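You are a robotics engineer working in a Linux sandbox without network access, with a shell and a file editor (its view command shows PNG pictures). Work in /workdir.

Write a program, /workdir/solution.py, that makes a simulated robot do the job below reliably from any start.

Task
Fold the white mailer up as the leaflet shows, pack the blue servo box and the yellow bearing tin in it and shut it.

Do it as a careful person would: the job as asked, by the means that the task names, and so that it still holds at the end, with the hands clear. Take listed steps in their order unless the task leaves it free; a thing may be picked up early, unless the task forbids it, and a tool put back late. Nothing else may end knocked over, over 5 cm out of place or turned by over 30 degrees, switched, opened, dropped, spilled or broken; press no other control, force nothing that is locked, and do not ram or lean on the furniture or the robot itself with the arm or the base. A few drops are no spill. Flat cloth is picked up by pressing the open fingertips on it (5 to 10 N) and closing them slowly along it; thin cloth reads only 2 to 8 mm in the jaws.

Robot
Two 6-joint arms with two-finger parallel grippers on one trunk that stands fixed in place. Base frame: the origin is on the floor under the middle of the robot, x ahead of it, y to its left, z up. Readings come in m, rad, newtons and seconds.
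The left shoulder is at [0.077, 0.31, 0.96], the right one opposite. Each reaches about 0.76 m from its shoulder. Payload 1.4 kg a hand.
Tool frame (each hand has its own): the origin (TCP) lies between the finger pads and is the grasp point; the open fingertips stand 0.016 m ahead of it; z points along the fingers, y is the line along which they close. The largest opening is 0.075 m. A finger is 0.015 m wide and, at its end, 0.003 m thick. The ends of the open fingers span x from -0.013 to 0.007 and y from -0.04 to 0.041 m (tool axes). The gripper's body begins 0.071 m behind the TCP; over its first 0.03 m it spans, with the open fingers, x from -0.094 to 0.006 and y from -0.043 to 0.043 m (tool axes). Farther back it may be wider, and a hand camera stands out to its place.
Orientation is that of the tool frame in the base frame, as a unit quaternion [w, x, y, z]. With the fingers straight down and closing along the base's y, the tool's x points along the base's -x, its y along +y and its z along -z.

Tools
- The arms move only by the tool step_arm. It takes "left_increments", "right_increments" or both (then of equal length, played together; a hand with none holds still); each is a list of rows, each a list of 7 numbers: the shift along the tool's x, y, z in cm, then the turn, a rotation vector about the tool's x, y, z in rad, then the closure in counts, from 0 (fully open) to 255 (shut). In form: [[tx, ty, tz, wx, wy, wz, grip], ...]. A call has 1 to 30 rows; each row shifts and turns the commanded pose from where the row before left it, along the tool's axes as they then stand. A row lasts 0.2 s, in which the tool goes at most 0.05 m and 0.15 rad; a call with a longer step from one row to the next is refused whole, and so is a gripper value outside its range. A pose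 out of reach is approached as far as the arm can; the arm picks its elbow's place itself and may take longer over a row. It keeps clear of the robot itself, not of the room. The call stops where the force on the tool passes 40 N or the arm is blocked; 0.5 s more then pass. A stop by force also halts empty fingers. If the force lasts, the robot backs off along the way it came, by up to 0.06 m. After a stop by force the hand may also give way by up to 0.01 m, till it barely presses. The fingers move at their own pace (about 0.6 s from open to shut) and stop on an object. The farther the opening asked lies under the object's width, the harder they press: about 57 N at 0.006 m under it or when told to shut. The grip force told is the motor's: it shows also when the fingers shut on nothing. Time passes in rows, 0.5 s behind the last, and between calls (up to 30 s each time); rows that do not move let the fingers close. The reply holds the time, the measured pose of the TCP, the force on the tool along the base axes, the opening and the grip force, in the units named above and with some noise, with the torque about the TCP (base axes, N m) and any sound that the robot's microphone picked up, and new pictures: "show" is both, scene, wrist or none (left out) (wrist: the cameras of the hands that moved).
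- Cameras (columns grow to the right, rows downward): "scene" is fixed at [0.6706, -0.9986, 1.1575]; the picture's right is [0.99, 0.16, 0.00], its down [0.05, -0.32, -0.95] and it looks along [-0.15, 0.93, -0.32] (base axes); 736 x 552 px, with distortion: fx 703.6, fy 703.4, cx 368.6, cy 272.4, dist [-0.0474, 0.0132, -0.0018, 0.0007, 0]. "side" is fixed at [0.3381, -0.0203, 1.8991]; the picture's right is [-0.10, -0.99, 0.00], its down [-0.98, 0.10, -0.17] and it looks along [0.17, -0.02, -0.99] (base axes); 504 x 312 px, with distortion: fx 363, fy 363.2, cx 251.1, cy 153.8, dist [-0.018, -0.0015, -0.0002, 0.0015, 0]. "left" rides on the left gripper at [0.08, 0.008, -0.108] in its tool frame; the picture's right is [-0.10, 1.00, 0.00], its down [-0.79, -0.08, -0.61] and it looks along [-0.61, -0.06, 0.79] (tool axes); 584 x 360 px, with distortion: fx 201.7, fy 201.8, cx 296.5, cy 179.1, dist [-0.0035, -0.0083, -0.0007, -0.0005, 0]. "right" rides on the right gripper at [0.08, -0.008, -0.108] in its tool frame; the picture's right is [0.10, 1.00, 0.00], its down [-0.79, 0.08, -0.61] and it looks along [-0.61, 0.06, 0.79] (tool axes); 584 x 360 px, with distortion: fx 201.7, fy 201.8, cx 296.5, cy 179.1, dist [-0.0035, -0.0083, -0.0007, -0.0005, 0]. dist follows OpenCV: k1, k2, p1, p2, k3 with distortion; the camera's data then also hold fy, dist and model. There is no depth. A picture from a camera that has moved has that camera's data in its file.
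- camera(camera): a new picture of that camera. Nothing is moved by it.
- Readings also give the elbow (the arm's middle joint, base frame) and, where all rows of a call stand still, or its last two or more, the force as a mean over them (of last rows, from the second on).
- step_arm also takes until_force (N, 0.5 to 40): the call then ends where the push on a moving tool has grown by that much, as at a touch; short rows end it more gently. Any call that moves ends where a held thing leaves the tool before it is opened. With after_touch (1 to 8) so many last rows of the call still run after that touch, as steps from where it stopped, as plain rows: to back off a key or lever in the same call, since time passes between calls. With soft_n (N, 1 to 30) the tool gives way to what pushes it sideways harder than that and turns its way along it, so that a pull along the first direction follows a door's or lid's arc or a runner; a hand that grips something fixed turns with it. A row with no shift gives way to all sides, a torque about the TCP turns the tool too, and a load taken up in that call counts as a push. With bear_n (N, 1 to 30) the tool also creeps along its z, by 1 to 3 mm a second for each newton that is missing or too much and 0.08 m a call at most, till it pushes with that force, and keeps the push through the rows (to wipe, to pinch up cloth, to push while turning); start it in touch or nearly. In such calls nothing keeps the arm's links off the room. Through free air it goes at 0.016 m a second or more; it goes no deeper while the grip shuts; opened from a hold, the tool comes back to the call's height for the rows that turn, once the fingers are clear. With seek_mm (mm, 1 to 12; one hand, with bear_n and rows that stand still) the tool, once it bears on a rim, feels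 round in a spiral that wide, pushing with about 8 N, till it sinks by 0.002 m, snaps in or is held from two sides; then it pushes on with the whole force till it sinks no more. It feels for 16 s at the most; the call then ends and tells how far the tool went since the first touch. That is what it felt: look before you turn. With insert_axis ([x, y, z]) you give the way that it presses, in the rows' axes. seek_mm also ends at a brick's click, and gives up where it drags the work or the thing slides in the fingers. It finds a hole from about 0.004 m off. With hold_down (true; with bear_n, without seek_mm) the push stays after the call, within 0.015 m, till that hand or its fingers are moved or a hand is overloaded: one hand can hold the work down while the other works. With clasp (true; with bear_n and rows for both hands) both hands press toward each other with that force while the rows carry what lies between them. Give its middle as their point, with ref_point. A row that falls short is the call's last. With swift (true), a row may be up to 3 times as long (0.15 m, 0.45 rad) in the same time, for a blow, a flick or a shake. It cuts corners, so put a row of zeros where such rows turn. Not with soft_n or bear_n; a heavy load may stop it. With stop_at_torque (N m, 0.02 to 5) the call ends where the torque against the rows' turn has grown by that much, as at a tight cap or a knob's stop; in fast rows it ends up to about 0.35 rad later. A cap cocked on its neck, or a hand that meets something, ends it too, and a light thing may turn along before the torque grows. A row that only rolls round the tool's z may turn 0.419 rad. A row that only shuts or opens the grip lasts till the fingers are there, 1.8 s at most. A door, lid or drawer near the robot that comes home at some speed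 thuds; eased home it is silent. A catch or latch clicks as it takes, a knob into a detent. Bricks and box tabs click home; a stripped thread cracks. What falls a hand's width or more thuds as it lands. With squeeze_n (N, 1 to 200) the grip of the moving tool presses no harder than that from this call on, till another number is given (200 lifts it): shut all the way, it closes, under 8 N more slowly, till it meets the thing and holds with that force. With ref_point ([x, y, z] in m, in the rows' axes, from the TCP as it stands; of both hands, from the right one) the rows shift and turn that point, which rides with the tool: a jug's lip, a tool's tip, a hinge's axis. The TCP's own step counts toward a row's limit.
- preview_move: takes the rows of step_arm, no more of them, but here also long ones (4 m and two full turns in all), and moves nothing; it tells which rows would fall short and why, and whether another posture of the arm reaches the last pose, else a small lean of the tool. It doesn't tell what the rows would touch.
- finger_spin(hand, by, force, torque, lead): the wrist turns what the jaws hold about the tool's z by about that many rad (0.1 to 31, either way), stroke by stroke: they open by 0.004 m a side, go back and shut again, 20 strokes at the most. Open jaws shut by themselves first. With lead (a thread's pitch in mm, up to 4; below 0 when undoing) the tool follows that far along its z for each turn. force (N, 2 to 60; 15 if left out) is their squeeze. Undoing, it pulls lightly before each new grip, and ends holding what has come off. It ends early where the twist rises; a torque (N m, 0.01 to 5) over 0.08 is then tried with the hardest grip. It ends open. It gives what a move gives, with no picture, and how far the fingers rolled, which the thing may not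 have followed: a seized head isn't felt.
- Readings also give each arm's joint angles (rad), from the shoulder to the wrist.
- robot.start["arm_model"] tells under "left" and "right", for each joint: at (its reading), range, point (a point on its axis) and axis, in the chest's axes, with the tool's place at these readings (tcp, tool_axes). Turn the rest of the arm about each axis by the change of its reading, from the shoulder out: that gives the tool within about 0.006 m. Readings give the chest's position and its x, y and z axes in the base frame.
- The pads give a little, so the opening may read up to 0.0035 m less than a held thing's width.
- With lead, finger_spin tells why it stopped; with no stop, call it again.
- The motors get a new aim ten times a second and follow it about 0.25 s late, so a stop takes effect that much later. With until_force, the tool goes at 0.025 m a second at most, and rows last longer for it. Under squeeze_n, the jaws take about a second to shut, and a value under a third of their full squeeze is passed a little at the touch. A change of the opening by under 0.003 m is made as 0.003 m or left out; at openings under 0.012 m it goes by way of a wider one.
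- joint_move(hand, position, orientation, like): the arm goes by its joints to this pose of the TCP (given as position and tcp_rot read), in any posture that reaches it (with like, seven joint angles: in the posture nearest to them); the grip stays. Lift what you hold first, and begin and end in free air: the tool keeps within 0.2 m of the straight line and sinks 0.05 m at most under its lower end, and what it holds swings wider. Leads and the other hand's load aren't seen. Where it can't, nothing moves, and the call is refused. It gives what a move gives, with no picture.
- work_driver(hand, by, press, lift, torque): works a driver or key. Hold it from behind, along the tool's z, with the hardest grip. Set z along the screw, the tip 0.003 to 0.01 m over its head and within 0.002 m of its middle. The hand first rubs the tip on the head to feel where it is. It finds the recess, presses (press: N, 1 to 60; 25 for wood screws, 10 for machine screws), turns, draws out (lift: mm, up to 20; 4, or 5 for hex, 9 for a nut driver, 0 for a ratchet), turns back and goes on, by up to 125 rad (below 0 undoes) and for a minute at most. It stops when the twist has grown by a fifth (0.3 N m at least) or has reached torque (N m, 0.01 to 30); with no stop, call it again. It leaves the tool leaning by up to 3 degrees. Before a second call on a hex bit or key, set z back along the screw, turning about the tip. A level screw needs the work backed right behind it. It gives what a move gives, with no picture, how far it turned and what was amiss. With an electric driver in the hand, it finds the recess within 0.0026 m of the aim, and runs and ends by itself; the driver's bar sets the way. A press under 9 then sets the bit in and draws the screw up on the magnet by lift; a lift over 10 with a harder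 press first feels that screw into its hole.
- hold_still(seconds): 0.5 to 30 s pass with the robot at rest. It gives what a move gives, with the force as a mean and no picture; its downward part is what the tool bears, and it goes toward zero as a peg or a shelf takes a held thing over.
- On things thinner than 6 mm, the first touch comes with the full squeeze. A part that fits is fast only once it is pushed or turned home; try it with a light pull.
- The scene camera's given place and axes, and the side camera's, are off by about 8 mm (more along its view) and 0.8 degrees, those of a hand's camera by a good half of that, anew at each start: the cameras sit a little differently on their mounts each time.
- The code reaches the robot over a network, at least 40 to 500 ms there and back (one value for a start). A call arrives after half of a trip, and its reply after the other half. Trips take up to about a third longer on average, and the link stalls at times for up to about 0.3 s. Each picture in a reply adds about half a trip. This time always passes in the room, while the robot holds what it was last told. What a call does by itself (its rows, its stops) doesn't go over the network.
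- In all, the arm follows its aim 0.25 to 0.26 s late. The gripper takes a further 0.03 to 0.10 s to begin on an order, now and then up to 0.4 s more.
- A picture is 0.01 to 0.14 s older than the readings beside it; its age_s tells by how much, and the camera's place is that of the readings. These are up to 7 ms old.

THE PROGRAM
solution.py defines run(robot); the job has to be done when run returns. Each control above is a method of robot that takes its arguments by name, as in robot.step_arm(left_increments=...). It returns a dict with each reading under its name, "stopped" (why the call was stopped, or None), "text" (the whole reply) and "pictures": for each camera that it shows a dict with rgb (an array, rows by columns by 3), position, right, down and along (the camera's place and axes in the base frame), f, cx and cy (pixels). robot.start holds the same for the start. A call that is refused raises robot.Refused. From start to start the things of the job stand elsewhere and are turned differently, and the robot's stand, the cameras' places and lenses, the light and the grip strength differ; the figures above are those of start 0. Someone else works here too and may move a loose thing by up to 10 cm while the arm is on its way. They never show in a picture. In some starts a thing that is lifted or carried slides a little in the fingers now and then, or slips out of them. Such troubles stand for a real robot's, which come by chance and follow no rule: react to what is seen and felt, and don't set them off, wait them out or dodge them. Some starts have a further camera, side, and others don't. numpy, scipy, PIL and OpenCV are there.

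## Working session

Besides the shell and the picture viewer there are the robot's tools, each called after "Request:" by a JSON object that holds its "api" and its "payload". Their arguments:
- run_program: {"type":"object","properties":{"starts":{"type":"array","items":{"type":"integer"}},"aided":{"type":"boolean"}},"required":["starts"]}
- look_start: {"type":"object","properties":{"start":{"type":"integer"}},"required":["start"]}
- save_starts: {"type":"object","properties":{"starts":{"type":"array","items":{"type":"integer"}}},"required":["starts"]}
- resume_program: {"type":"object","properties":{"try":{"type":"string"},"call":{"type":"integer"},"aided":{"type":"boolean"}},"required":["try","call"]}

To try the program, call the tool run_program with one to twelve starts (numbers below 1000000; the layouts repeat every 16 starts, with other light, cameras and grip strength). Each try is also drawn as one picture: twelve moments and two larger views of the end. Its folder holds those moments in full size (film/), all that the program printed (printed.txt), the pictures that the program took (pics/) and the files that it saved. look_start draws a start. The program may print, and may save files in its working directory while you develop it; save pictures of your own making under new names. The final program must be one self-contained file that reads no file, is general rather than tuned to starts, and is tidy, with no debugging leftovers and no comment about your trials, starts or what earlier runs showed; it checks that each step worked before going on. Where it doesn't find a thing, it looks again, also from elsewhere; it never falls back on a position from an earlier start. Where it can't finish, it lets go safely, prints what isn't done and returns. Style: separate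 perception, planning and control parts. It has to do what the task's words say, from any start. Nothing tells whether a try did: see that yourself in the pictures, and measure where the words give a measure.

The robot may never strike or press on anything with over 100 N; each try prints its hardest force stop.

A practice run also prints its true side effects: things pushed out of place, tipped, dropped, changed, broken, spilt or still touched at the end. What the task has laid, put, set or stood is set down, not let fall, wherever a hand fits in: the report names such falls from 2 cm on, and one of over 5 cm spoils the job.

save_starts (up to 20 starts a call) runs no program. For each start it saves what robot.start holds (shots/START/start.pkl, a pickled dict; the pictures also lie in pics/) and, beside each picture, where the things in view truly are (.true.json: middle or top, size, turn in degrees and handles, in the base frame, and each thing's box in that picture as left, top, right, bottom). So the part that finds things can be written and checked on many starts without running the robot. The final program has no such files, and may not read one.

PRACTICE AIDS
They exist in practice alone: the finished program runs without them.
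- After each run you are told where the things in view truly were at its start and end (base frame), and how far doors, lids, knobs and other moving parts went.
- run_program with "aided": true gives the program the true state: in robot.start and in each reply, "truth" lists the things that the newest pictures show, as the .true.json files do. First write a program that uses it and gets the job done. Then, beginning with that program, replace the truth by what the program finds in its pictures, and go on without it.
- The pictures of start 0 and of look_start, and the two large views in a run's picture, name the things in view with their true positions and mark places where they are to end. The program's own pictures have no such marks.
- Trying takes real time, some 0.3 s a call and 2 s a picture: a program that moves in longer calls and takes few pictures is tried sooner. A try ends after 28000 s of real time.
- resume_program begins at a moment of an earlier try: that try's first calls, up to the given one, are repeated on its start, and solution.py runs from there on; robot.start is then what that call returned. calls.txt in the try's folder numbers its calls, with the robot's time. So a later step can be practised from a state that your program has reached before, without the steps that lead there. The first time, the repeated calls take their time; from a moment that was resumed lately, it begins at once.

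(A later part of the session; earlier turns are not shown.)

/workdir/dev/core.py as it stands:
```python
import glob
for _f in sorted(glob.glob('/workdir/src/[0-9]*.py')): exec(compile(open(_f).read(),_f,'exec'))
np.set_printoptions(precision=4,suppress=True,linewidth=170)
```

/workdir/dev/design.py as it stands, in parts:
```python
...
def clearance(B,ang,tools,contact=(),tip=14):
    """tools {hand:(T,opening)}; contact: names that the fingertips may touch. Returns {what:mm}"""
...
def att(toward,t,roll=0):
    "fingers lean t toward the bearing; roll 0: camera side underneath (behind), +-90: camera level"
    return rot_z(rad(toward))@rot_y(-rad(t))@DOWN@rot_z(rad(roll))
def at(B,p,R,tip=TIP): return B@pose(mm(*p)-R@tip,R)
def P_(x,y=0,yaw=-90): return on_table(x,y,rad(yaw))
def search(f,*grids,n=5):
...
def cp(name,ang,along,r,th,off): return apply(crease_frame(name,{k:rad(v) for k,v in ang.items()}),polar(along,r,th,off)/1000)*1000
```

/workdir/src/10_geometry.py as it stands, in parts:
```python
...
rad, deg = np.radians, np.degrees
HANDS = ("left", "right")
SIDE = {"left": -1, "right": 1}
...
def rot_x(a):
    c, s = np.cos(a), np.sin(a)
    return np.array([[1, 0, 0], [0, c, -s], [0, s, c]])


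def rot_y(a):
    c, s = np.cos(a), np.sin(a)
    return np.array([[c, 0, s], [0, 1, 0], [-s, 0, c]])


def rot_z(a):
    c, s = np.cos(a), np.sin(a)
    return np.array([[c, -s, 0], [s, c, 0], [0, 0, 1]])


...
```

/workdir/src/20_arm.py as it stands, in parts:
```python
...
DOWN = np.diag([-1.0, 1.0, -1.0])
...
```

```bash
cd /workdir; cat src/40_perception.py src/70_survey.py dev/design.py dev/mont.py; cat dev/x.py
```

```text
# ======================================================================================
# Perception
# ======================================================================================

class View:
    """A picture with its lens and the camera's pose (x right, y down, z along)."""

    def __init__(self, picture):
        self.rgb = np.ascontiguousarray(picture["rgb"])
        u, _, v = np.linalg.svd(np.array([picture[k] for k in ("right", "down", "along")], float).T)
        self.pose = pose(picture["position"], u @ v)
        self.focal = np.array([picture["f"], picture.get("fy", picture["f"])], float)
        self.centre = np.array([picture["cx"], picture["cy"]], float)
        self.distortion = np.array(picture.get("dist", np.zeros(5)), float)
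        self.size = np.array(self.rgb.shape[1::-1])
        colour = self.rgb.astype(np.float32)
        self.grey = gaussian_filter(colour.mean(2), 0.7)
        self.blue = gaussian_filter(np.log(colour[..., 2] + 15), 0.7)
        self.paleness = gaussian_filter(np.log((colour[..., 2] + 8) / (colour[..., 0] + 8)), 1.0)
        dark = (self.grey < 0.42 * np.percentile(self.grey, 85)).astype(np.uint8)
        self.dark = cv2.morphologyEx(dark, cv2.MORPH_OPEN, np.ones((5, 5), np.uint8))

    def project(self, points, camera=None):
        """Pixels of points; those behind the camera land far outside the picture."""
        camera = self.pose if camera is None else camera
        local = (points - camera[:3, 3]) @ camera[:3, :3]
        depth = np.maximum(local[..., 2], 1e-4)
        x, y = local[..., 0] / depth, local[..., 1] / depth
        k1, k2, p1, p2, k3 = self.distortion
        r2 = np.minimum(x * x + y * y, 1.2 * ((self.size / 2 / self.focal)**2).sum())
        scale = 1 + r2 * (k1 + r2 * (k2 + r2 * k3))
        xc, yc = np.clip(x, -2, 2), np.clip(y, -2, 2)
        bent = np.stack([x * scale + 2 * p1 * xc * yc + p2 * (r2 + 2 * xc * xc),
                         y * scale + p1 * (r2 + 2 * yc * yc) + 2 * p2 * xc * yc], -1)
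        return bent * self.focal + self.centre

    def inside(self, pixels, border=3):
        return ((pixels > border) & (pixels < self.size - 1 - border)).all(-1)

    def rays(self, pixels):
        lens = np.array([[self.focal[0], 0, self.centre[0]], [0, self.focal[1], self.centre[1]],
                         [0, 0, 1]])
        flat = cv2.undistortPoints(np.asarray(pixels, float).reshape(-1, 1, 2), lens,
                                   self.distortion).reshape(-1, 2)
        return np.column_stack([flat, np.ones(len(flat))]) @ self.pose[:3, :3].T

    def on_plane(self, pixels, z):
        rays, eye = self.rays(pixels), self.pose[:3, 3]
        return eye + rays * ((z - eye[2]) / np.minimum(rays[:, 2], -1e-3))[:, None]


def sample(image, pixels, order=1):
    return map_coordinates(image, [pixels[..., 1], pixels[..., 0]], order=order, mode="nearest")


def search_blank(views, near=None):
    """The flat blank's rough place on the table by its shape, and how well it matches."""
    cell, half = 0.004, 75
    centre, reach = ((0.42, 0.0), (80, 110)) if near is None else (near[:2, 3], (36, 36))
    xs, ys = (c + cell * np.arange(-r - half, r + half + 1) for c, r in zip(centre, reach))
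    table = np.stack([*np.meshgrid(xs, ys), np.full((len(ys), len(xs)), TABLE_Z + BOARD)], -1)
    evidence = np.zeros(table.shape[:2], np.float32)
    for view in views:
        pixels = view.project(table)
        seen = view.inside(pixels) & (sample(view.dark, pixels, 0) == 0)
        pale = sample(view.paleness, pixels)
        if seen.sum() > 500:
            wood = np.percentile(pale[seen], 25)
            white = max(np.percentile(pale[seen], 97), wood + 0.2)
            evidence += seen * np.clip((pale - (wood + white) / 2) * 3 / (white - wood), -1, 1)
    evidence = np.clip(evidence, -1, 1).astype(np.float32)
    x, y = np.meshgrid(*[cell * np.arange(-half, half + 1)] * 2)
    mask = blank_mask(x, y).astype(np.float32)
    template = (2 * mask - 1) * np.abs(mask - gaussian_filter(mask, 4))
    template /= np.abs(template).sum()
    yaws = np.arange(-180, 180, 3.0) if near is None else deg(yaw_of(near)) + np.arange(-45, 46, 1.5)
    best = (-1.0, None)
    for yaw in yaws:
        turn = cv2.getRotationMatrix2D((half, half), -yaw, 1)
        scores = cv2.matchTemplate(evidence, cv2.warpAffine(template, turn, template.shape),
                                   cv2.TM_CCORR)
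        _, score, _, (i, j) = cv2.minMaxLoc(scores)
        if score > best[0]:
            best = (score, on_table(xs[i + half], ys[j + half], rad(yaw)))
    return best[1], best[0]


RIM, RIM_NORMALS = blank_rim()


def strongest_step(steps, offsets):
    """For each row of a filter's answers the place of its peak, between samples, and its height."""
    k = np.clip(steps.argmax(1), 1, len(offsets) - 2)
    a, b, c = (steps[np.arange(len(k)), k + d] for d in (-1, 0, 1))
    fraction = np.clip(0.5 * (a - c) / np.minimum(a - 2 * b + c, -1e-9), -1, 1)
    return offsets[k] + fraction * (offsets[1] - offsets[0]), b


class Sighting:
    """A camera's pose in the flat blank's frame, fitted to the rim in one picture."""

    def __init__(self, view, blank):
        start, shift = inverse(blank) @ view.pose, np.zeros(6)
        hidden = cv2.dilate(view.dark, np.ones((7, 7), np.uint8))
        along = np.cross([0, 0, 1], RIM_NORMALS)

        def camera(v):
            return pose(start[:3, 3] + v[:3], rot_exp(v[3:]) @ start[:3, :3])

        self.count = 0
        for radius in (14, 10, 7, 5, 3, 3):
            pixels = view.project(RIM, camera(shift))
            tangent = view.project(RIM + 0.001 * along, camera(shift)) - pixels
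            normal = np.column_stack([-tangent[:, 1], tangent[:, 0]])
            normal /= np.linalg.norm(normal, axis=1)[:, None] + 1e-9
            offsets = np.arange(-radius - 0.5, radius + 0.6, 0.5)
            profile = sample(view.paleness if radius > 5 else view.blue,
                             pixels[:, None] + offsets[None, :, None] * normal[:, None])
            offset, height = strongest_step(profile[:, :-2] - profile[:, 2:], offsets[1:-1])
            found = pixels + offset[:, None] * normal
            use = (height > 0.035) & view.inside(found) & (sample(hidden, found, 0) == 0)
            if use.sum() < 40:
                return

            def misfit(v):
                off = ((view.project(RIM[use], camera(v)) - found[use]) * normal[use]).sum(1)
                return np.concatenate([off, 20 * v[:3], 4 * v[3:]])

            fit = least_squares(misfit, shift, loss="cauchy", f_scale=max(0.5, radius / 5),
                                x_scale=0.01, max_nfev=12)
            shift = fit.x
        close = np.abs(fit.fun[:-6]) < 0.8
        if close.mean() > 0.7:
            self.count = close.sum()
        self.camera = camera(shift)
        self.covariance = 0.35 * np.linalg.inv(fit.jac.T @ fit.jac)

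    def misfit(self, camera, slack=0.0):
        """How far another pose of the camera lies from the sighting, in standard deviations."""
        off = np.concatenate([camera[:3, 3] - self.camera[:3, 3],
                              rot_log(camera[:3, :3] @ self.camera[:3, :3].T)])
        spread = self.covariance + np.diag([0.0004 + slack] * 3 + [0.0015 + 3 * slack] * 3)**2
        return np.linalg.solve(np.linalg.cholesky(spread), off)


FINGERTIP_CORNERS = np.array([mm(6.0, -38.8, 14.0), mm(6.0, 38.8, 14.0)])


def find_fingertips(views, seat):
    """The pixels of the open fingertips, which stay dark in all pictures of a hand's camera."""
    brightest = np.max([v.rgb.mean(2) / np.percentile(v.grey, 85) for v in views], 0)
    found = []
    for u, v in views[0].project(FINGERTIP_CORNERS, seat).astype(int) - 20:
        window = cv2.resize(brightest[v:v + 48, u:u + 41].astype(np.float32), None, fx=5, fy=5,
                            interpolation=cv2.INTER_CUBIC)
        level = (np.percentile(window[-50:], 8) + np.median(window[:60])) / 2
        count, labels, stats, _ = cv2.connectedComponentsWithStats((window < level).astype(np.uint8))
        rows, columns = np.nonzero(labels == 1 + stats[1:, 4].argmax()) if count > 1 else ([0], [0])
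        top = np.min(rows)
        if top < 3:
            return None
        found.append([u + (columns[rows < top + 8].mean() + 0.5) / 5 - 0.5, v + top / 5 - 0.5])
    return np.array(found)


def calibrate(arms, records, fingertips, places):
    """Fit the arms' errors and the blank's places to the sightings of the flat blank.

    A record is (hand, joints, heading, sighting, index into places). Returns the places
    and each record's misfit.
    """
    loads = [weight_load(hand, q) for hand, q, *_ in records]

    def unpack(x):
        for k, hand in enumerate(HANDS):
            arms[hand].errors = x[36 * k:36 * k + 36].reshape(6, 6) * ArmModel.SPREAD
        return [on_table(*v) for v in 0.01 * x[72:].reshape(-1, 3)]

    def sighting_misfits(x):
        blanks = unpack(x)
        seats = {hand: arms[hand].camera_in_tool() for hand in HANDS}
        return [seen.misfit(inverse(blanks[k]) @ arms[hand].tool(q, heading, load) @ seats[hand])
                for (hand, q, heading, seen, k), load in zip(records, loads)]

    def misfit(x):
        parts = sighting_misfits(x)
        for hand, (view, pixels) in fingertips.items():
            seat = arms[hand].camera_in_tool()
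            parts.append((view.project(FINGERTIP_CORNERS, seat) - pixels).ravel() / 0.25)
        off = np.concatenate(parts)
        return np.concatenate([off / (1 + (off / 4)**2)**0.25, x[:72]])

    start = np.concatenate([(arms[hand].errors / ArmModel.SPREAD).ravel() for hand in HANDS]
                           + [100 * np.array([*T[:2, 3], yaw_of(T)]) for T in places])
    x = least_squares(misfit, start, max_nfev=10, ftol=1e-4).x
    return unpack(x), [np.linalg.norm(m) for m in sighting_misfits(x)]


def park_pose(hand):
    return pose((0.25, -0.40 * SIDE[hand], 0.96), DOWN)


def survey_poses(hand, blank, count, start):
    """Varied poses from which a hand's camera sees the blank, each reachable from the last."""
    chance = np.random.default_rng(0)
    middle = apply(blank, mm(0, 30, 0))
    poses, last = [], start
    for _ in range(20000):
        p = middle + [chance.uniform(-0.13, 0.08), chance.uniform(-0.13, 0.13), chance.uniform(0.06, 0.16)]
        bearing = np.arctan2(*(p - arm_root(hand))[1::-1])
        lean, swing = chance.uniform(-45, 20), chance.uniform(-45, 45)
        roll = chance.uniform(20, 95) * (-1)**len(poses)
        tool = pose(p, rot_z(bearing) @ rot_y(rad(lean)) @ rot_x(rad(swing)) @ rot_z(rad(roll)) @ DOWN)
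        eye, sight = apply(tool, mm(80, 0, -108)), tool[:3, :3] @ [-0.45, 0, 0.89]
        spot = eye + sight * (TABLE_Z - eye[2]) / min(sight[2], -0.1)
        low = apply(tool, [mm(-95, -70, -55), mm(-95, 70, -55), mm(100, 0, -110)])[:, 2].min()
        if sight[2] > -0.7 or np.linalg.norm(spot - middle) > 0.08 or low < TABLE_Z + 0.06 or p[0] > 0.52:
            continue
        if all(joint_room(backward(hand, blend(last, tool, t))) > 0.08 for t in np.linspace(0.1, 1, 10)):
            poses.append(tool)
            last = tool
            if len(poses) == count:
                break
    return poses


def survey(hands):
    """Find the flat blank and learn from it where hands and cameras truly are."""
    hands.move({hand: Way(park_pose(hand), OPENING) for hand in HANDS})
    fixed = {name: hands.look(name) for name in hands.cameras if name not in HANDS}
    blank, _ = search_blank(fixed.values())
    records, fingertips = [], {}
    for hand in HANDS:
        views, lags = [], []
        hover = pose((0.33, -0.2 * SIDE[hand], 0.9), DOWN)
        hands.move({hand: hover})
        for tool in survey_poses(hand, blank, 8, hover):
            hands.move({hand: Way(tool, rest=1)})
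            view = hands.look(hand)
            seen = Sighting(view, search_blank([view], blank)[0])
            views.append(view)
            if seen.count:
                records.append((hand, hands.joints(hand), hands.heading[hand].copy(), seen, 0))
            lags.append((backward(hand, hands.command[hand]) - hands.joints(hand)) * hands.heading[hand])
        hands.friction[hand] = (np.median(lags, 0) + JOINT_FRICTION) / 2
        note("friction", hand, np.round(deg(np.median(lags, 0)), 2), np.round(deg(np.std(lags, 0)), 2))
        fingertips[hand] = (views[0], find_fingertips(views, hands.arms[hand].seat))
        hands.move({hand: [hover, park_pose(hand)]})
    (blank,), misfits = calibrate(hands.arms, records, fingertips, [blank])
    note("misfits", np.round(misfits, 1))
    hands.recalibrated()
    for name, view in fixed.items():
        seen = Sighting(view, search_blank([view])[0])
        if seen.count:
            hands.fixed[name] = blank @ seen.camera
    return blank


"""offline clearance checks"""
from core import *
from scipy.spatial import cKDTree
def _ring(x0,x1,y0,y1,s,d=5):
    nx,ny=max(2,int(abs(x1-x0)/d)+1),max(2,int(abs(y1-y0)/d)+1)
    X,Y=np.linspace(x0,x1,nx),np.linspace(y0,y1,ny)
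    return [(x,y,s) for x in X for y in(y0,y1)]+[(x,y,s) for x in(x0,x1) for y in Y]
_S=[0,10,25,50,66,75];_X=[-6,-13,-26,-52,-94,-94];_T=[4,5,9,20,25,25]
FINGER=np.array([p for s in np.arange(0,76,3) for p in _ring(np.interp(s,_S,_X),6.5,0,np.interp(s,_S,_T),s,4)],float)
BODY=[p for s in(70,77,85,92,100) for p in _ring(-94,8,-48,48,s,7)]+[(x,y,s) for s in(70,100) for x in range(-90,8,10) for y in range(-40,41,10)]
BODY+=[(-44+30*np.cos(a),30*np.sin(a),s) for s in range(100,215,9) for a in np.arange(0,6.28,.3)]
BODY+=[p for s in(112,120,128,137,145) for p in _ring(72,105,-20,20,s,7)]+[p for s in(122,138) for p in _ring(-15,72,-10,10,s,7)]
BODY=np.array(BODY,float)
def _tool(P): return np.c_[P[:,0],P[:,1],16-P[:,2]]/1000
def cloud(hand,T,w):
    "world points, distance from the tip"
    F=np.vstack([FINGER*[1,s,1]+[0,s*w*500,0] for s in(1,-1)]);P=np.vstack([F,BODY]);out=[apply(T,_tool(P))];s=[P[:,2]]
    q=backward(hand,T);_,pts,ax=arm_chain(hand,q)
    out5=ax[4]*-SIDE[hand]
    for a,b,r in((pts[4]+0.03*out5,pts[4]+0.10*out5,.034),(pts[4]+0.06*out5,pts[3],.034),(pts[3],pts[2],.036)):
        u=unit(b-a);v=unit(np.cross(u,[.3,.2,1]));c=np.array([a+t*(b-a)+r*(np.cos(k)*v+np.sin(k)*np.cross(u,v)) for t in np.linspace(0,1,int(np.linalg.norm(b-a)/.015)+2) for k in np.arange(0,6.28,.5)])
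        out.append(c);s.append(np.full(len(c),300))
    return np.vstack(out),np.concatenate(s),joint_room(q)
def panel_dist(P,name,T):
    L=apply(inverse(T),P)*1000;O=np.array(PANELS[name][3],float);A=O;Bv=np.roll(O,-1,0)-O
    d=L[:,None,:2]-A;t=np.clip((d*Bv).sum(2)/((Bv**2).sum(1)+1e-9),0,1);e=np.linalg.norm(d-t[...,None]*Bv,axis=2).min(1)
    cross=((A[:,1]>L[:,None,1])!=(A[:,1]+Bv[:,1]>L[:,None,1]))&(L[:,None,0]<A[:,0]+Bv[:,0]*(L[:,None,1]-A[:,1])/(Bv[:,1]+1e-12))
    e[cross.sum(1)%2==1]=0
    return np.hypot(e,np.abs(L[:,2]-1.5))-1.5
def clearance(B,ang,tools,contact=(),tip=14):
    """tools {hand:(T,opening)}; contact: names that the fingertips may touch. Returns {what:mm}"""
    poses=panel_poses({k:rad(v) for k,v in ang.items()});out={};C={}
    for h,(T,w) in tools.items():
        P,s,room=cloud(h,T,w);C[h]=P;out[h[0]+':reach']=deg(room)*3
        out[h[0]+':table']=(P[s>tip,2].min()-TABLE_Z)*1000
        out[h[0]+':shelf']=np.maximum(P[:,0]-0.16,np.maximum(P[:,2]-0.9,0.8-P[:,2])).min()*1000
        for n in PANELS:
            Tn=B@poses[n];O=np.array(PANELS[n][3]);c=apply(Tn,np.r_[O.mean(0),0]/1000)
            m=np.linalg.norm(P-c,axis=1)<np.linalg.norm(O-O.mean(0),axis=1).max()/1000+0.03
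            if n in contact: m&=s>tip
            if m.any(): out[h[0]+':'+n]=panel_dist(P[m],n,Tn).min()+(4 if n in contact else 0)
    if len(C)==2: out['hands']=cKDTree(C['left']).query(C['right'],distance_upper_bound=0.06)[0].min()*1000-12
    return out
def worst(c,n=3,below=12): return ', '.join(f'{k} {v:.0f}' for k,v in sorted(c.items(),key=lambda kv:kv[1])[:n] if v<below)
def draw(B,ang,tools,size=420,span=0.62):
    poses=panel_poses({k:rad(v) for k,v in ang.items()});ims=[]
    for (u,v),c in(((0,1),(0,.04)),((0,2),(0,.2)),((1,2),(.04,.2))):
        im=np.full((size,size,3),255,np.uint8);px=lambda P:np.c_[size/2+(P[:,u]-c[0])*size/span,size/2-(P[:,v]-c[1])*size/span].astype(np.int32)
        for h,(T,w) in tools.items():
            p=px(apply(inverse(B),cloud(h,T,w)[0]));p=p[((p>=0)&(p<size)).all(1)];im[p[:,1],p[:,0]]=(255,0,0) if h=='left' else (0,130,0)
        for n in PANELS: O=np.array(PANELS[n][3])/1000;cv2.polylines(im,[px(apply(poses[n],np.c_[O,np.full(len(O),.0015)]))],True,(0,0,0),1)
        ims.append(im)
    return np.hstack(ims)

def tilted(toward,t): return np.array([np.cos(rad(toward))*np.sin(rad(t)),np.sin(rad(toward))*np.sin(rad(t)),-np.cos(rad(t))])
def att(toward,t,roll=0):
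    "fingers lean t toward the bearing; roll 0: camera side underneath (behind), +-90: camera level"
    return rot_z(rad(toward))@rot_y(-rad(t))@DOWN@rot_z(rad(roll))
def at(B,p,R,tip=TIP): return B@pose(mm(*p)-R@tip,R)
def P_(x,y=0,yaw=-90): return on_table(x,y,rad(yaw))
def search(f,*grids,n=5):
    import itertools
    out=[]
    for g in itertools.product(*grids):
        c={}
        for d in f(*g):
            for k,v in d.items(): c[k]=min(c.get(k,99),v)
            if min(c.values())<-15: break
        out.append((min(c.values()),g,worst(c,4,25)))
    for o in sorted(out,key=lambda o:-o[0])[:n]: print(round(o[0]),o[1],o[2])
def polar(along,r,th,off=0): return np.array([along,r*np.cos(rad(th))+off*np.sin(rad(th)),1.5+r*np.sin(rad(th))-off*np.cos(rad(th))])
def cp(name,ang,along,r,th,off): return apply(crease_frame(name,{k:rad(v) for k,v in ang.items()}),polar(along,r,th,off)/1000)*1000
import sys,cv2,numpy as np,glob,pickle
def mont(ims,cols,w,out='/tmp/a.png',labels=None):
    h=max(int(i.shape[0]*w/i.shape[1]) for i in ims);T=[]
    for k,i in enumerate(ims):
        t=np.zeros((h,w,3),np.uint8);hh=int(i.shape[0]*w/i.shape[1]);t[:hh]=cv2.resize(i,(w,hh),interpolation=cv2.INTER_AREA if w<i.shape[1] else cv2.INTER_CUBIC)
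        if labels: cv2.putText(t,str(labels[k]),(4,16),0,0.5,(255,40,40),1,cv2.LINE_AA)
        T.append(t)
    while len(T)%cols: T.append(np.zeros_like(T[0]))
    cv2.imwrite(out,np.vstack([np.hstack(T[i:i+cols]) for i in range(0,len(T),cols)])[...,::-1])
def last(): return sorted(glob.glob('/workdir/runs/*'),key=lambda s:int(s.split('/')[-1].split('_')[0]))[-1]
if __name__=='__main__':
    S=pickle.load(open(last()+'/shots.pkl','rb'))
    idx=eval(sys.argv[3]) if len(sys.argv)>3 else range(len(S))
    mont([S[i]['pic']['rgb'] for i in idx],int(sys.argv[1]),int(sys.argv[2]),labels=[f'{i} {S[i]["tag"]}' for i in idx])
def main(sp):
    hands,name,S=begin(sp);L='left';R='right';B=truthB(hands)
    hands.move({h:[Way(pose(mm(-60,-100*SIDE[h],30))@hands.goal[h].tool),park_pose(h)] for h in HANDS});note(angles(sp,'L'))
    pack(hands,L,'blue servo box',-35,46);hands.move({L:park_pose(L)})
    pack(hands,R,'yellow bearing tin',42,49);hands.move({R:park_pose(R)})
    checkpoint(hands,'packed')
    B=truthB(hands);on,off=grip_front(hands,L,B);hands.move({L:[W(B,(-180,-90,130),leaning(0,0,0))]+on},squeeze_n=200)
    wing(hands,R,truthB(hands));hands.look('scene')
    checkpoint(hands,'rwing')
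```

```bash
cd /workdir; ls runs/068_start2 runs/068_start2/film runs/070_start2; cat runs/068_start2/log.txt | tail -30 | cut -c1-200; ls shots/2 shots/2/pics; python3 -c "
import json;d=json.load(open('shots/2/pics/000_scene.true.json'));print(json.dumps(d)[:3000])"
```

```text
runs/068_start2:
calls.txt
ck_rup.pkl
ck_sides.pkl
film
film.png
log.txt
pics
printed.txt
shots.pkl
solution.py

runs/068_start2/film:
00_530s.png
01_530s.png
02_560s.png
03_560s.png
04_560s.png
05_591s.png
06_591s.png
07_593s.png
08_593s.png
09_593s.png
10_594s.png
11_594s.png

runs/070_start2:
calls.txt
ck_packed.pkl
ck_rwing.pkl
film
film.png
log.txt
pics
printed.txt
shots.pkl
solution.py
-12 [56  4] [58  5] 2 54 [3 9] -0/102/0 FW=88 RBE=89 RFE=96 @409,-6,-90
off [24 91] [58 97] 35 0 [-1 -2] 19/55/13 FW=88 RBE=89 RFE=96 @409,-6,-90
out [71 73] [109  14] 70 0 [-1  3] 19/55/13 FW=88 RBE=89 RFE=96 @409,-6,-90
(35, 58, 12) [37 83] [68 34] 58 0 [ 1 -1] 27/69/16 FW=88 RBE=89 RFE=96 @409,-6,-90
(50, 58, 12) [17 90] [48 41] 58 0 [ 1 -1] 39/70/16 FW=88 RBE=89 RFE=96 @409,-6,-90
(65, 58, 12) [-6 96] [30 42] 64 0 [3 0] 56/64/15 FW=88 RBE=89 RFE=96 @409,-6,-90
(80, 58, 12) [-30  95] [ 8 43] 64 0 [ 2 -3] 83/56/13 FW=88 RBE=89 RFE=96 @409,-6,-90
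CHECKPOINT rup call 219
(90, 60, 12) [-46  88] [ 2 44] 64 0 [ 3 -2] 90/56/13 FW=88 RBE=90 RFE=96 @409,-6,-90
(90, 75, 22) [-54  60] [ 0 44] 56 0 [5 1] 90/79/19 FW=88 RBE=90 RFE=96 @409,-6,-90
(90, 80, 40) [-47  44] [ 0 42] 47 0 [4 2] 90/94/23 FW=88 RBE=90 RFE=96 @409,-6,-90
(90, 80, 62) [-37  31] [ 1 34] 38 1 [5 6] 90/99/40 FW=88 RBE=90 RFE=94 @409,-6,-90
(90, 78, 78) [-28  24] [ 0 21] 29 1 [-1  1] 90/99/54 FW=88 RBE=90 RFE=93 @409,-6,-90
full [-10  17] [-2 17] 8 55 [-1  2] 90/71/110 FW=88 RBE=90 RFE=90 @409,-5,-90
loose [-11  25] [ 3 25] 14 0 [ 0 -3] 90/80/100 FW=88 RBE=90 RFE=90 @409,-5,-90
  #227 heard: click, click
light [-10  26] [-1 26] 9 22 [0 0] 90/80/100 FW=88 RBE=90 RFE=90 @409,-5,-90
down [-11  24] [-2 24] 9 22 [ 1 21] 90/80/100 FW=89 RBE=90 RFE=90 @409,-5,-90
  #229 stopped in row 2 (right hand): the force on the tool passed its limit at 40 N 
full [-14   6] [14  7] 28 0 [0 0] 90/81/98 FW=89 RBE=90 RFE=90 @411,-5,-90
loose [-11  23] [ 4 23] 15 0 [ 0 -2] 90/82/98 FW=89 RBE=90 RFE=90 @410,-6,-90
light [-8 24] [ 1 24] 10 7 [-1  0] 90/82/98 FW=89 RBE=90 RFE=90 @410,-6,-90
down [-9 10] [ 0 10] 9 7 [-1 11] 90/85/95 FW=89 RBE=90 RFE=90 @410,-6,-90
full [-6  7] [2 7] 8 54 [-2  1] 90/85/96 FW=89 RBE=90 RFE=90 @410,-7,-90
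loose [-12  25] [ 4 25] 16 0 [ 0 -2] 90/84/95 FW=89 RBE=90 RFE=90 @410,-7,-90
light [-8 25] [ 2 25] 9 8 [-1  0] 90/85/96 FW=89 RBE=90 RFE=90 @410,-7,-90
down [-10  14] [-1 14] 9 8 [ 1 14] 90/87/93 FW=89 RBE=90 RFE=90 @409,-6,-90
LBE=90 LFE=90 LIW=96 LLW=7 LOW=90 LWT=83 RBE=90 RFE=90 RIW=92 ROW=90 RWT=87 @409,-6,-90
CHECKPOINT sides call 241
calls 241 real 72
shots/2:
pics
start.pkl

shots/2/pics:
000_left.json
000_left.png
000_left.true.json
000_right.json
000_right.png
000_right.true.json
000_scene.json
000_scene.png
000_scene.true.json
000_side.json
000_side.png
000_side.true.json
{"time_s": 0.0, "things": [{"name": "white mailer", "centre": [0.41, 0.05, 0.741], "size": [0.196, 0.113, 0.003], "yaw": -77.0, "tilt": 0, "foot_top_z": [0.74, 0.743], "box": [279, 300, 384, 342]}, {"name": "blue servo box", "centre": [0.467, 0.336, 0.75], "size": [0.075, 0.046, 0.02], "yaw": -33.0, "tilt": 0, "foot_top_z": [0.74, 0.76], "box": [297, 265, 335, 281]}, {"name": "white mailer inside", "top": [0.414, 0.051, 0.743], "size": [0.152, 0.086], "yaw": -77.0}, {"name": "yellow bearing tin", "centre": [0.488, -0.346, 0.748], "size": [0.049, 0.049, 0.016], "yaw": 44.0, "tilt": 0, "foot_top_z": [0.74, 0.756], "box": [450, 385, 487, 411]}, {"name": "white mailer right front ear", "centre": [0.354, -0.086, 0.741], "handles": [[0.362, -0.104, 0.741]], "moves": "turns", "axis": [-0.98, -0.22, 0.0], "pivot": [0.346, -0.062, 0.741], "now": -0.0, "shut_open": [90.0, 0.0], "box": [298, 341, 341, 356]}, {"name": "white mailer right outer wall", "centre": [0.438, -0.075, 0.741], "moves": "turns", "axis": [-0.98, -0.22, 0.0], "pivot": [0.432, -0.046, 0.741], "now": -0.0, "shut_open": [90.0, 0.0], "box": [329, 328, 405, 353]}, {"name": "white mailer right wall top", "centre": [0.445, -0.107, 0.741], "moves":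 "turns", "axis": [-0.98, -0.22, 0.0], "pivot": [0.445, -0.103, 0.741], "now": 0.0, "shut_open": [90.0, 0.0], "box": [349, 338, 404, 353]}, {"name": "white mailer right inner wall", "centre": [0.453, -0.138, 0.741], "handles": [[0.457, -0.159, 0.741]], "moves": "turns", "axis": [-0.98, -0.22, 0.0], "pivot": [0.446, -0.11, 0.741], "now": 0.0, "shut_open": [90.0, 0.0], "box": [350, 340, 424, 366]}, {"name": "white mailer front wall", "centre": [0.326, 0.031, 0.741], "moves": "turns", "axis": [-0.22, 0.98, 0.0], "pivot": [0.355, 0.037, 0.741], "now": 0.0, "shut_open": [90.0, 0.0], "box": [250, 310, 328, 348]}, {"name": "white mailer right back ear", "centre": [0.519, -0.048, 0.741], "handles": [[0.519, -0.068, 0.741]], "moves": "turns", "axis": [-0.98, -0.22, 0.0], "pivot": [0.515, -0.023, 0.741], "now": 0.0, "shut_open": [90.0, 0.0], "box": [385, 322, 419, 337]}, {"name": "white mailer back wall", "centre": [0.494, 0.069, 0.741], "moves": "turns", "axis": [0.22, -0.98, 0.0], "pivot": [0.465, 0.062, 0.741], "now": -0.0, "shut_open": [90.0, 0.0], "box": [330, 295, 411, 328]}, {"name": "white mailer left front ear", "centre": [0.301, 0.148, 0.741], "handles": [[0.3, 0.168, 0.741]], "moves": "turns", "axis": [0.98, 0.22, 0.0], "pivot": [0.304, 0.123, 0.741], "now": -0.0, "shut_open": [90.0, 0.0], "box": [246, 303, 277, 316]}, {"name": "white mailer left outer wall", "centre": [0.381, 0.175, 0.741], "moves": "turns", "axis": [0.98, 0.22, 0.0], "pivot": [0.388, 0.146, 0.741], "now": -0.0, "shut_open": [90.0, 0.0], "box": [265, 292, 329, 311]}, {"name": "white mailer right lid wing", "centre": [0.601, -0.018, 0.741], "handles": [[0.617, -0.035, 0.741]], "moves": "turns", "axis": [-0.98, -0.22, 0.0], "pivot": [0.594, 0.002, 0.741], "now": 0.0, "shut_open": [90.0
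```

View /workdir/runs/068_start2/film.png

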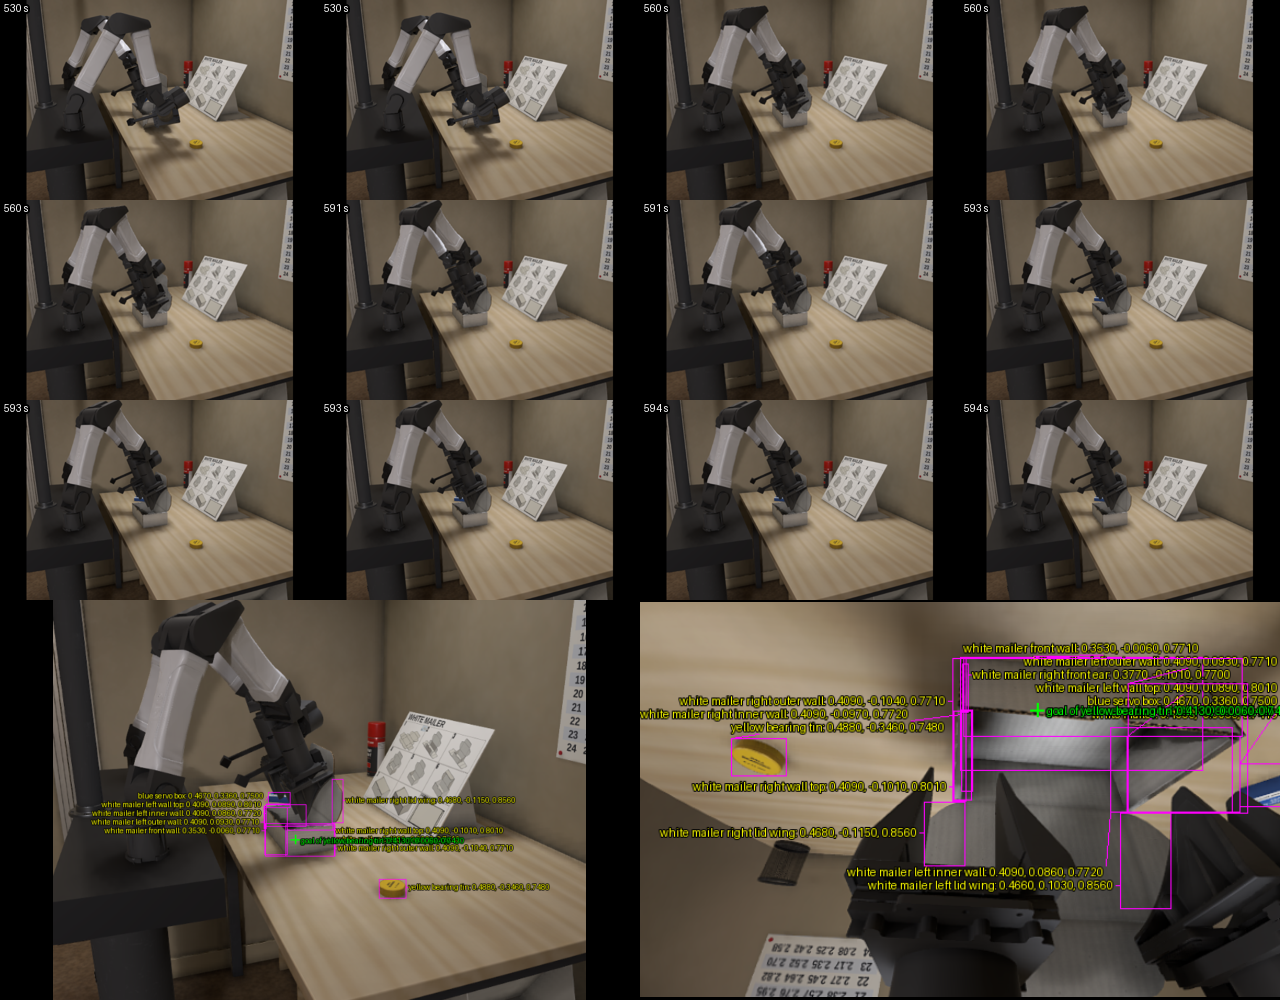

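View /workdir/start0/pics/000_scene.png

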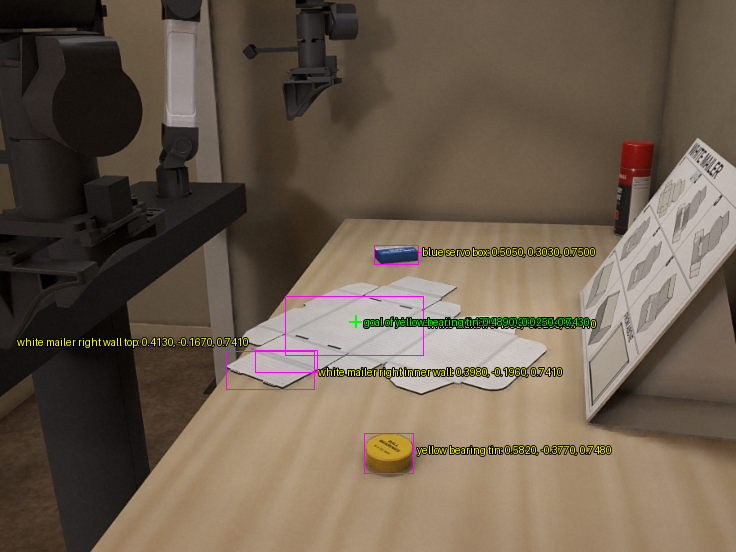

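```bash
cd /workdir/dev; cat core.py; cat > d9.py <<'E'
from design import *
A={'front wall':90,'back wall':90}
for h in HANDS: A.update({h+' front ear':90,h+' back ear':90,h+' outer wall':90,h+' wall top':90,h+' inner wall':90})
def f(h,w,x,y,b,l,r=0):
    for B in(P_(.39),P_(.42)):
        for z in(8,40,75):
            yield clearance(B,A,{h:(at(B,(x*SIDE[h],y,z),att(b if h=='left' else 180-b,l,r)),w)},contact=('floor',))
for h,w in(('left',.056),('right',.06)):
    print(h);search(lambda *g:f(h,w,*g),(30,40),(-10,0),(0,),(0,15,25,35,45),n=4)
    search(lambda *g:f(h,w,*g),(30,40),(-10,0),(90,),(25,35,45),n=4)
search(lambda *g:f('right',.06,*g),(30,40),(-10,0),(30,45,60),(15,25,35),n=4)
E
python3 d9.py
```

```text
import glob
for _f in sorted(glob.glob('/workdir/src/[0-9]*.py')): exec(compile(open(_f).read(),_f,'exec'))
np.set_printoptions(precision=4,suppress=True,linewidth=170)
left
0 (40, 0, 0, 35) l:tuck flap -0, l:lid 0, l:front wall 2, l:back wall 2
0 (30, 0, 0, 45) l:tuck flap -0, l:left inner wall -0, l:left wall top 0, l:left outer wall 2
-1 (30, -10, 0, 15) l:tuck flap -1, l:front wall -1, l:lid 3, l:back wall 14
-1 (30, 0, 0, 35) l:tuck flap -1, l:lid -0, l:front wall 2, l:back wall 2
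7 (30, -10, 90, 25) l:tuck flap 7, l:lid 8, l:left inner wall 8, l:left wall top 8
6 (30, 0, 90, 35) l:front wall 6, l:left inner wall 7, l:left wall top 7, l:left front ear 10
-1 (30, 0, 90, 45) l:front wall -1, l:left inner wall 7, l:left wall top 7, l:left front ear 10
-1 (40, -10, 90, 25) l:left inner wall -1, l:left wall top -1, l:left front ear 3, l:left outer wall 5
right
0 (40, 0, 0, 35) r:front wall 0, r:back wall 0, r:lid 0, r:tuck flap 0
-1 (30, 0, 0, 0) r:tuck flap -1, r:lid 0, r:left lid wing 3, r:front wall 4
-1 (40, 0, 0, 25) r:tuck flap -1, r:lid 0, r:front wall 1, r:back wall 2
-1 (30, 0, 0, 25) r:tuck flap -1, r:lid 0, r:front wall 1, r:back wall 2
6 (30, -10, 90, 25) r:right wall top 6, r:right inner wall 6, r:tuck flap 7, r:lid 8
5 (30, 0, 90, 35) r:right inner wall 5, r:right wall top 5, r:front wall 6, r:right front ear 9
-1 (30, 0, 90, 45) r:front wall -1, r:right inner wall 5, r:right wall top 5, r:right front ear 9
-1 (30, 0, 90, 25) r:tuck flap -1, r:lid -1, r:right lid wing 1, r:right wall top 6
-1 (30, -10, 60, 25) r:lid -1, r:tuck flap -1, r:front wall -1, r:right inner wall -1
-1 (30, -10, 30, 35) r:front wall -1, r:right wall top -1, r:lid -1, r:tuck flap -1
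-1 (40, -10, 60, 15) r:lid -1, r:right inner wall -1, r:tuck flap -1, r:right wall top -1
-1 (30, 0, 60, 15) r:lid -1, r:tuck flap -1, r:back wall 3, r:right wall top 4
```

```bash
cd /workdir; for r in 069 070; do sed 's/  */ /g' runs/${r}_start2/log.txt | cut -c1-150 | head -14; done; grep -ho " [A-Z]*=-[0-9]*" runs/*/log.txt | sort -t= -k2 -n | uniq | head -20
```

```text
resumed /workdir/runs/068_start2/ck_sides.pkl 0.0003
blue servo box [0.075, 0.046, 0.02]
grip 0.0457 15.7 [-5.3 -1.3 0.4]
 #245 the left forearm leant on something, up to 13 N
down 0.0457 [-20.5 14.6 56.4] [-3.1, 2.4, 13.1] BW=89 FW=89 L=-2 @411,-51,-102
 #246 the left forearm leant on something, up to 12 N
{'name': 'blue servo box', 'centre': [0.42, 0.004, 0.78], 'size': [0.075, 0.046, 0.02], 'yaw': -73.0, 'tilt': 44, 'foot_top_z': [0.743, 0.818]} BW=89 
yellow bearing tin [0.049, 0.049, 0.016]
grip 0.0478 16.0 [-1.3 2.2 0.4]
down 0.0478 [45.1 -8.1 1.3] [-0.3, 1.3, 3.3] BW=91 L=2 @321,43,-136
{'name': 'yellow bearing tin', 'centre': [0.395, -0.089, 0.748], 'size': [0.049, 0.049, 0.016], 'yaw': 124.0, 'tilt': 0, 'foot_top_z': [0.74, 0.756]} 
CHECKPOINT packed call 254
 #257 right hand out of reach, approached as far as the arm can: row 12 (row 12: the arm would meet the robot's body; short by 0.009 m and 0.035 rad)
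behind [166.4 6.3 141.4] 13 0 BW=91 L=1 RLW=1 @312,49,-139
resumed /workdir/runs/068_start2/ck_sides.pkl 0.0003
 @409,-6,-90
blue servo box [0.075, 0.046, 0.02]
grip 0.0457 16.1 [-4.7 -0.3 0.5]
 #245 the left forearm leant on something, up to 10 N
 #246 the left forearm leant on something, up to 12 N
down 0.0457 [-5.9 41. 43.8] [-0.7, 1.6, 7.2] BW=89 FW=89 L=7 @413,-6,-91 tilt 14
 #247 the left forearm leant on something, up to 11 N
{'name': 'blue servo box', 'centre': [0.442, 0.009, 0.753], 'size': [0.075, 0.046, 0.02], 'yaw': -86.0, 'tilt': 0, 'foot_top_z': [0.743, 0.763]} BW=89
yellow bearing tin [0.049, 0.049, 0.016]
grip 0.0478 16.5 [-1.7 2.6 0.1]
 #252 the right forearm leant on something, up to 15 N stopped in row 7 (right hand): the arm was blocked (forearm on something outside)
down 0.0478 [ 6.3 37.6 45.5] [2.3, 1.1, -0.4] BW=89 FW=89 L=-0 @430,2,-91 tilt 5
{'name': 'yellow bearing tin', 'centre': [0.436, -0.045, 0.762], 'size': [0.049, 0.049, 0.016], 'yaw': 143.0, 'tilt': 31, 'foot_top_z': [0.737, 0.787]
 LBE=-24
 RBE=-24
 LFE=-20
 LIW=-20
 LIW=-17
 LIW=-14
 LFE=-12
 LIW=-12
 LBE=-10
 RBE=-10
 LWT=-9
 LBE=-8
 LIW=-8
 LWT=-8
 RBE=-8
 LWT=-7
 LFE=-6
 RFE=-6
 TF=-6
 LLW=-5
```

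```bash
cd /workdir/dev; cat > d9.py <<'E'
from design import *
A={'front wall':90,'back wall':90}
for h in HANDS: A.update({h+' front ear':90,h+' back ear':90,h+' outer wall':90,h+' wall top':90,h+' inner wall':90})
L,R=HANDS
def mir(h,b,l,r): return att(b,l,r) if h=='left' else att(180-b,l,-r)
Bs=(P_(.39),P_(.43))
def f(l,r,z):
    for B in Bs:
        for x in(-66,-150):
            yield clearance(B,{**A,'tuck flap':115},{L:(at(B,(x,56.5,z),mir(L,0,l,r)),.03)},contact=('lid','left lid wing'),tip=80)
        for x,y,w,a in((175,85,.02,0),(120,85,.02,0),(100,45,.045,60),(42,52,.02,172)):
            yield clearance(B,{**A,'tuck flap':65,'right lid wing':a},{R:(at(B,(x,y,z),mir(R,0,l,r)),w)},contact=('lid','right lid wing'),tip=70)
print('grip/wing');search(f,(58,65,72,78),(0,180),(115,128),n=8)
def g(x,b,l,r):
    for B in Bs:
        for th in(-20,0,40,80,115):
            yield clearance(B,{**A,'tuck flap':max(th,0)},{R:(at(B,cp('tuck flap',A,x,36,th,7),mir(R,b,l,r)),0),L:(at(B,(-66,56.5,125),mir(L,0,70,180)),.003)},contact=('tuck flap','lid','left lid wing'),tip=20)
print('tuck');search(g,(60,),(-10,0,10),(50,60,70),(0,90,180,-90),n=6)
A2={**A,'left lid wing':95,'right lid wing':95}
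def k(x,b,l,r,b2,l2,r2):
    for B in Bs:
        for th in(-10,20,45,60):
            yield clearance(B,{**A2,'tuck flap':65,'lid':max(th,0)},{R:(at(B,cp('lid',A,x,85,th,7),mir(R,b,l,r)),0),L:(at(B,(20,-64,35),mir(L,b2,l2,r2)),0)},contact=('lid','front wall'))
        for th,t in((55,70),(55,115),(68,110)):
            a={**A2,'tuck flap':t,'lid':th}
            yield clearance(B,a,{R:(at(B,cp('lid',A,x,85,th,7),mir(R,b,l,r)),0),L:(at(B,cp('tuck flap',a,10,28,t,6),mir(L,b2,l2,r2)),0)},contact=('lid','tuck flap'))
print('shut');search(k,(50,),(-10,),(50,60),(0,-90),(40,60),(55,70),(0,45,90,-90),n=8)
E
time python3 d9.py
```

```text
grip/wing
16 (58, 180, 115) r:right lid wing 16, r:lid 16, r:tuck flap 16, l:tuck flap 18
10 (65, 180, 115) r:reach 10, l:left lid wing 14, r:right lid wing 21, r:lid 21
10 (65, 180, 128) r:reach 10, l:tuck flap 11, r:tuck flap 14, r:right lid wing 21
8 (58, 180, 128) l:tuck flap 8, r:tuck flap 8, r:lid 16, r:right lid wing 18
-1 (78, 0, 128) r:tuck flap -1, l:tuck flap 0, r:reach 3, l:left lid wing 16
-1 (65, 0, 115) r:tuck flap -1, l:tuck flap -1, l:left lid wing 12, r:lid 12
-1 (65, 0, 128) r:tuck flap -1, l:tuck flap -1, l:left lid wing 16, r:lid 17
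-1 (78, 0, 115) r:tuck flap -1, r:reach 3, l:tuck flap 6, l:left lid wing 16
tuck
3 (60, -10, 50, 0) l:left lid wing 3, l:lid 4, r:tuck flap 6, r:right lid wing 21
3 (60, -10, 60, 0) l:left lid wing 3, l:lid 4, r:tuck flap 5, r:right lid wing 17
3 (60, -10, 70, 0) l:left lid wing 3, l:lid 4, r:tuck flap 5, r:right lid wing 13
3 (60, 0, 50, 0) l:left lid wing 3, l:lid 4, r:tuck flap 4, l:reach 24
3 (60, 0, 50, 180) l:left lid wing 3, l:lid 4, r:tuck flap 4, r:right lid wing 13
3 (60, 0, 50, -90) l:left lid wing 3, r:tuck flap 4, l:lid 4, r:right lid wing 8
shut
-1 (50, -10, 50, 0, 60, 55, 45) l:shelf -1, l:tuck flap -1, r:tuck flap 5, r:right lid wing 5
-1 (50, -10, 60, 0, 60, 55, 45) l:shelf -1, l:tuck flap -1, r:right lid wing 3, r:tuck flap 5
-1 (50, -10, 60, -90, 60, 55, 45) l:shelf -1, l:tuck flap -1, l:front wall 7, r:lid 7
-1 (50, -10, 50, 0, 40, 55, 45) l:tuck flap -1, r:tuck flap 5, r:right lid wing 5, l:front wall 7
-1 (50, -10, 60, 0, 40, 55, 45) l:tuck flap -1, r:right lid wing 3, r:tuck flap 5, r:lid 7
-1 (50, -10, 60, -90, 40, 55, 45) l:tuck flap -1, r:lid 7, r:reach 7, r:right lid wing 7
-1 (50, -10, 50, 0, 60, 55, -90) l:tuck flap -1, l:shelf 1, r:tuck flap 5, r:right lid wing 5
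-1 (50, -10, 60, 0, 60, 55, -90) l:tuck flap -1, l:shelf 1, r:right lid wing 3, r:tuck flap 5
real	0m26.351s
user	0m26.243s
sys	0m0.096s
```

```bash
cd /workdir/dev; cat > d9.py <<'E'
from design import *
A={'front wall':90,'back wall':90}
for h in HANDS: A.update({h+' front ear':90,h+' back ear':90,h+' outer wall':90,h+' wall top':90,h+' inner wall':90})
L,R=HANDS
def mir(h,b,l,r): return att(b,l,r) if h=='left' else att(180-b,l,-r)
Bs=(P_(.39),P_(.43))
A2={**A,'left lid wing':95,'right lid wing':95}
def k(b2,l2,r2):
    for B in Bs:
        for t in(60,80):
            yield clearance(B,{**A2,'tuck flap':t,'lid':45},{L:(at(B,(0,-64,30),mir(L,b2,l2,r2)),0)},contact=('front wall',))
print('stop');search(k,(15,30,45),(45,55,65),(0,45,90,135,180,-45),n=6)
def lidp(s,th,off): return cp('lid',A,0,s,th,off)
def stradl(a,sA,rB,roll,side):
    P=lidp(sA,a['lid'],1.5+2);Q=cp('tuck flap',a,0,rB,a['tuck flap'],1.5+2);d=P-Q;lean=deg(np.arctan2(d[2],d[1]))
    return (P+Q)/2,rot_x(rad(lean))@rot_y(rad(side))@rot_z(rad(roll))@DOWN,np.linalg.norm(d)/1000,lean
def g(roll,side):
    for B in Bs:
        for th,t,sA,rB in((35,62,85,35),(45,85,84,30),(55,113,82,28),(70,113,82,28)):
            a={**A2,'tuck flap':t,'lid':th};m,Rr,w,lean=stradl(a,sA,rB,roll,side)
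            if roll==0 and side==0 and B is Bs[0]: print(th,t,m.round(),round(w*1000),round(lean))
            yield clearance(B,a,{R:(at(B,m,Rr),w)},contact=('lid','tuck flap'))
print('straddle');search(g,(0,180),(0,15,30),n=6)
def p(l,r,b):
    for B in Bs:
        for th,s in((-8,92),(20,88),(45,85)):
            yield clearance(B,{**A2,'tuck flap':65,'lid':max(th,0)},{R:(at(B,cp('lid',A,10,s,th,7),mir(R,b,l,r)),0),L:(at(B,(0,-64,30),mir(L,30,55,90)),0)},contact=('lid','front wall'))
print('push');search(p,(25,35,45),(0,180),(0,-15),n=6)
E
time python3 d9.py
```

```text
stop
4 (45, 45, 90) l:tuck flap 4, l:shelf 5, l:front wall 10, l:floor 25
3 (45, 55, 45) l:tuck flap 3, l:shelf 11, l:front wall 12, l:table 22
0 (15, 55, 90) l:tuck flap -0, l:front wall 6, l:left lid wing 9, l:reach 11
-1 (30, 45, 90) l:tuck flap -1, l:front wall 7, l:left lid wing 10, l:lid 15
-1 (30, 55, 45) l:tuck flap -1, l:front wall 8, l:shelf 19, l:table 22
-1 (45, 45, 45) l:tuck flap -1, l:front wall 11, l:floor 24
straddle
35 62 [  0. -16. 141.] 55 -19
7 (180, 30) r:front wall 7, r:lid 11, r:tuck flap 11
-14 (0, 30) r:reach -14, r:front wall 5, r:lid 8, r:tuck flap 8
-15 (0, 0) r:reach -15, r:lid 18, r:tuck flap 20
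-23 (0, 15) r:reach -23, r:lid 13, r:tuck flap 14
-41 (180, 15) r:reach -41, r:front wall 7, r:lid 13, r:tuck flap 13
-61 (180, 0) r:reach -61, r:lid 18, r:tuck flap 20
push
-2 (25, 0, 0) l:shelf -2, r:tuck flap 4, l:tuck flap 6, r:lid 7
-2 (25, 180, -15) l:shelf -2, r:tuck flap 6, l:tuck flap 6, l:front wall 9
-2 (35, 0, 0) l:shelf -2, r:tuck flap 2, l:tuck flap 6, r:lid 6
-2 (35, 180, -15) l:shelf -2, l:tuck flap 6, r:tuck flap 7, r:right lid wing 9
-2 (45, 0, 0) l:shelf -2, r:tuck flap 0, r:lid 4, l:tuck flap 6
-2 (45, 0, -15) l:shelf -2, l:tuck flap 6, r:tuck flap 7, l:front wall 9
real	0m5.358s
user	0m5.477s
sys	0m0.056s
```

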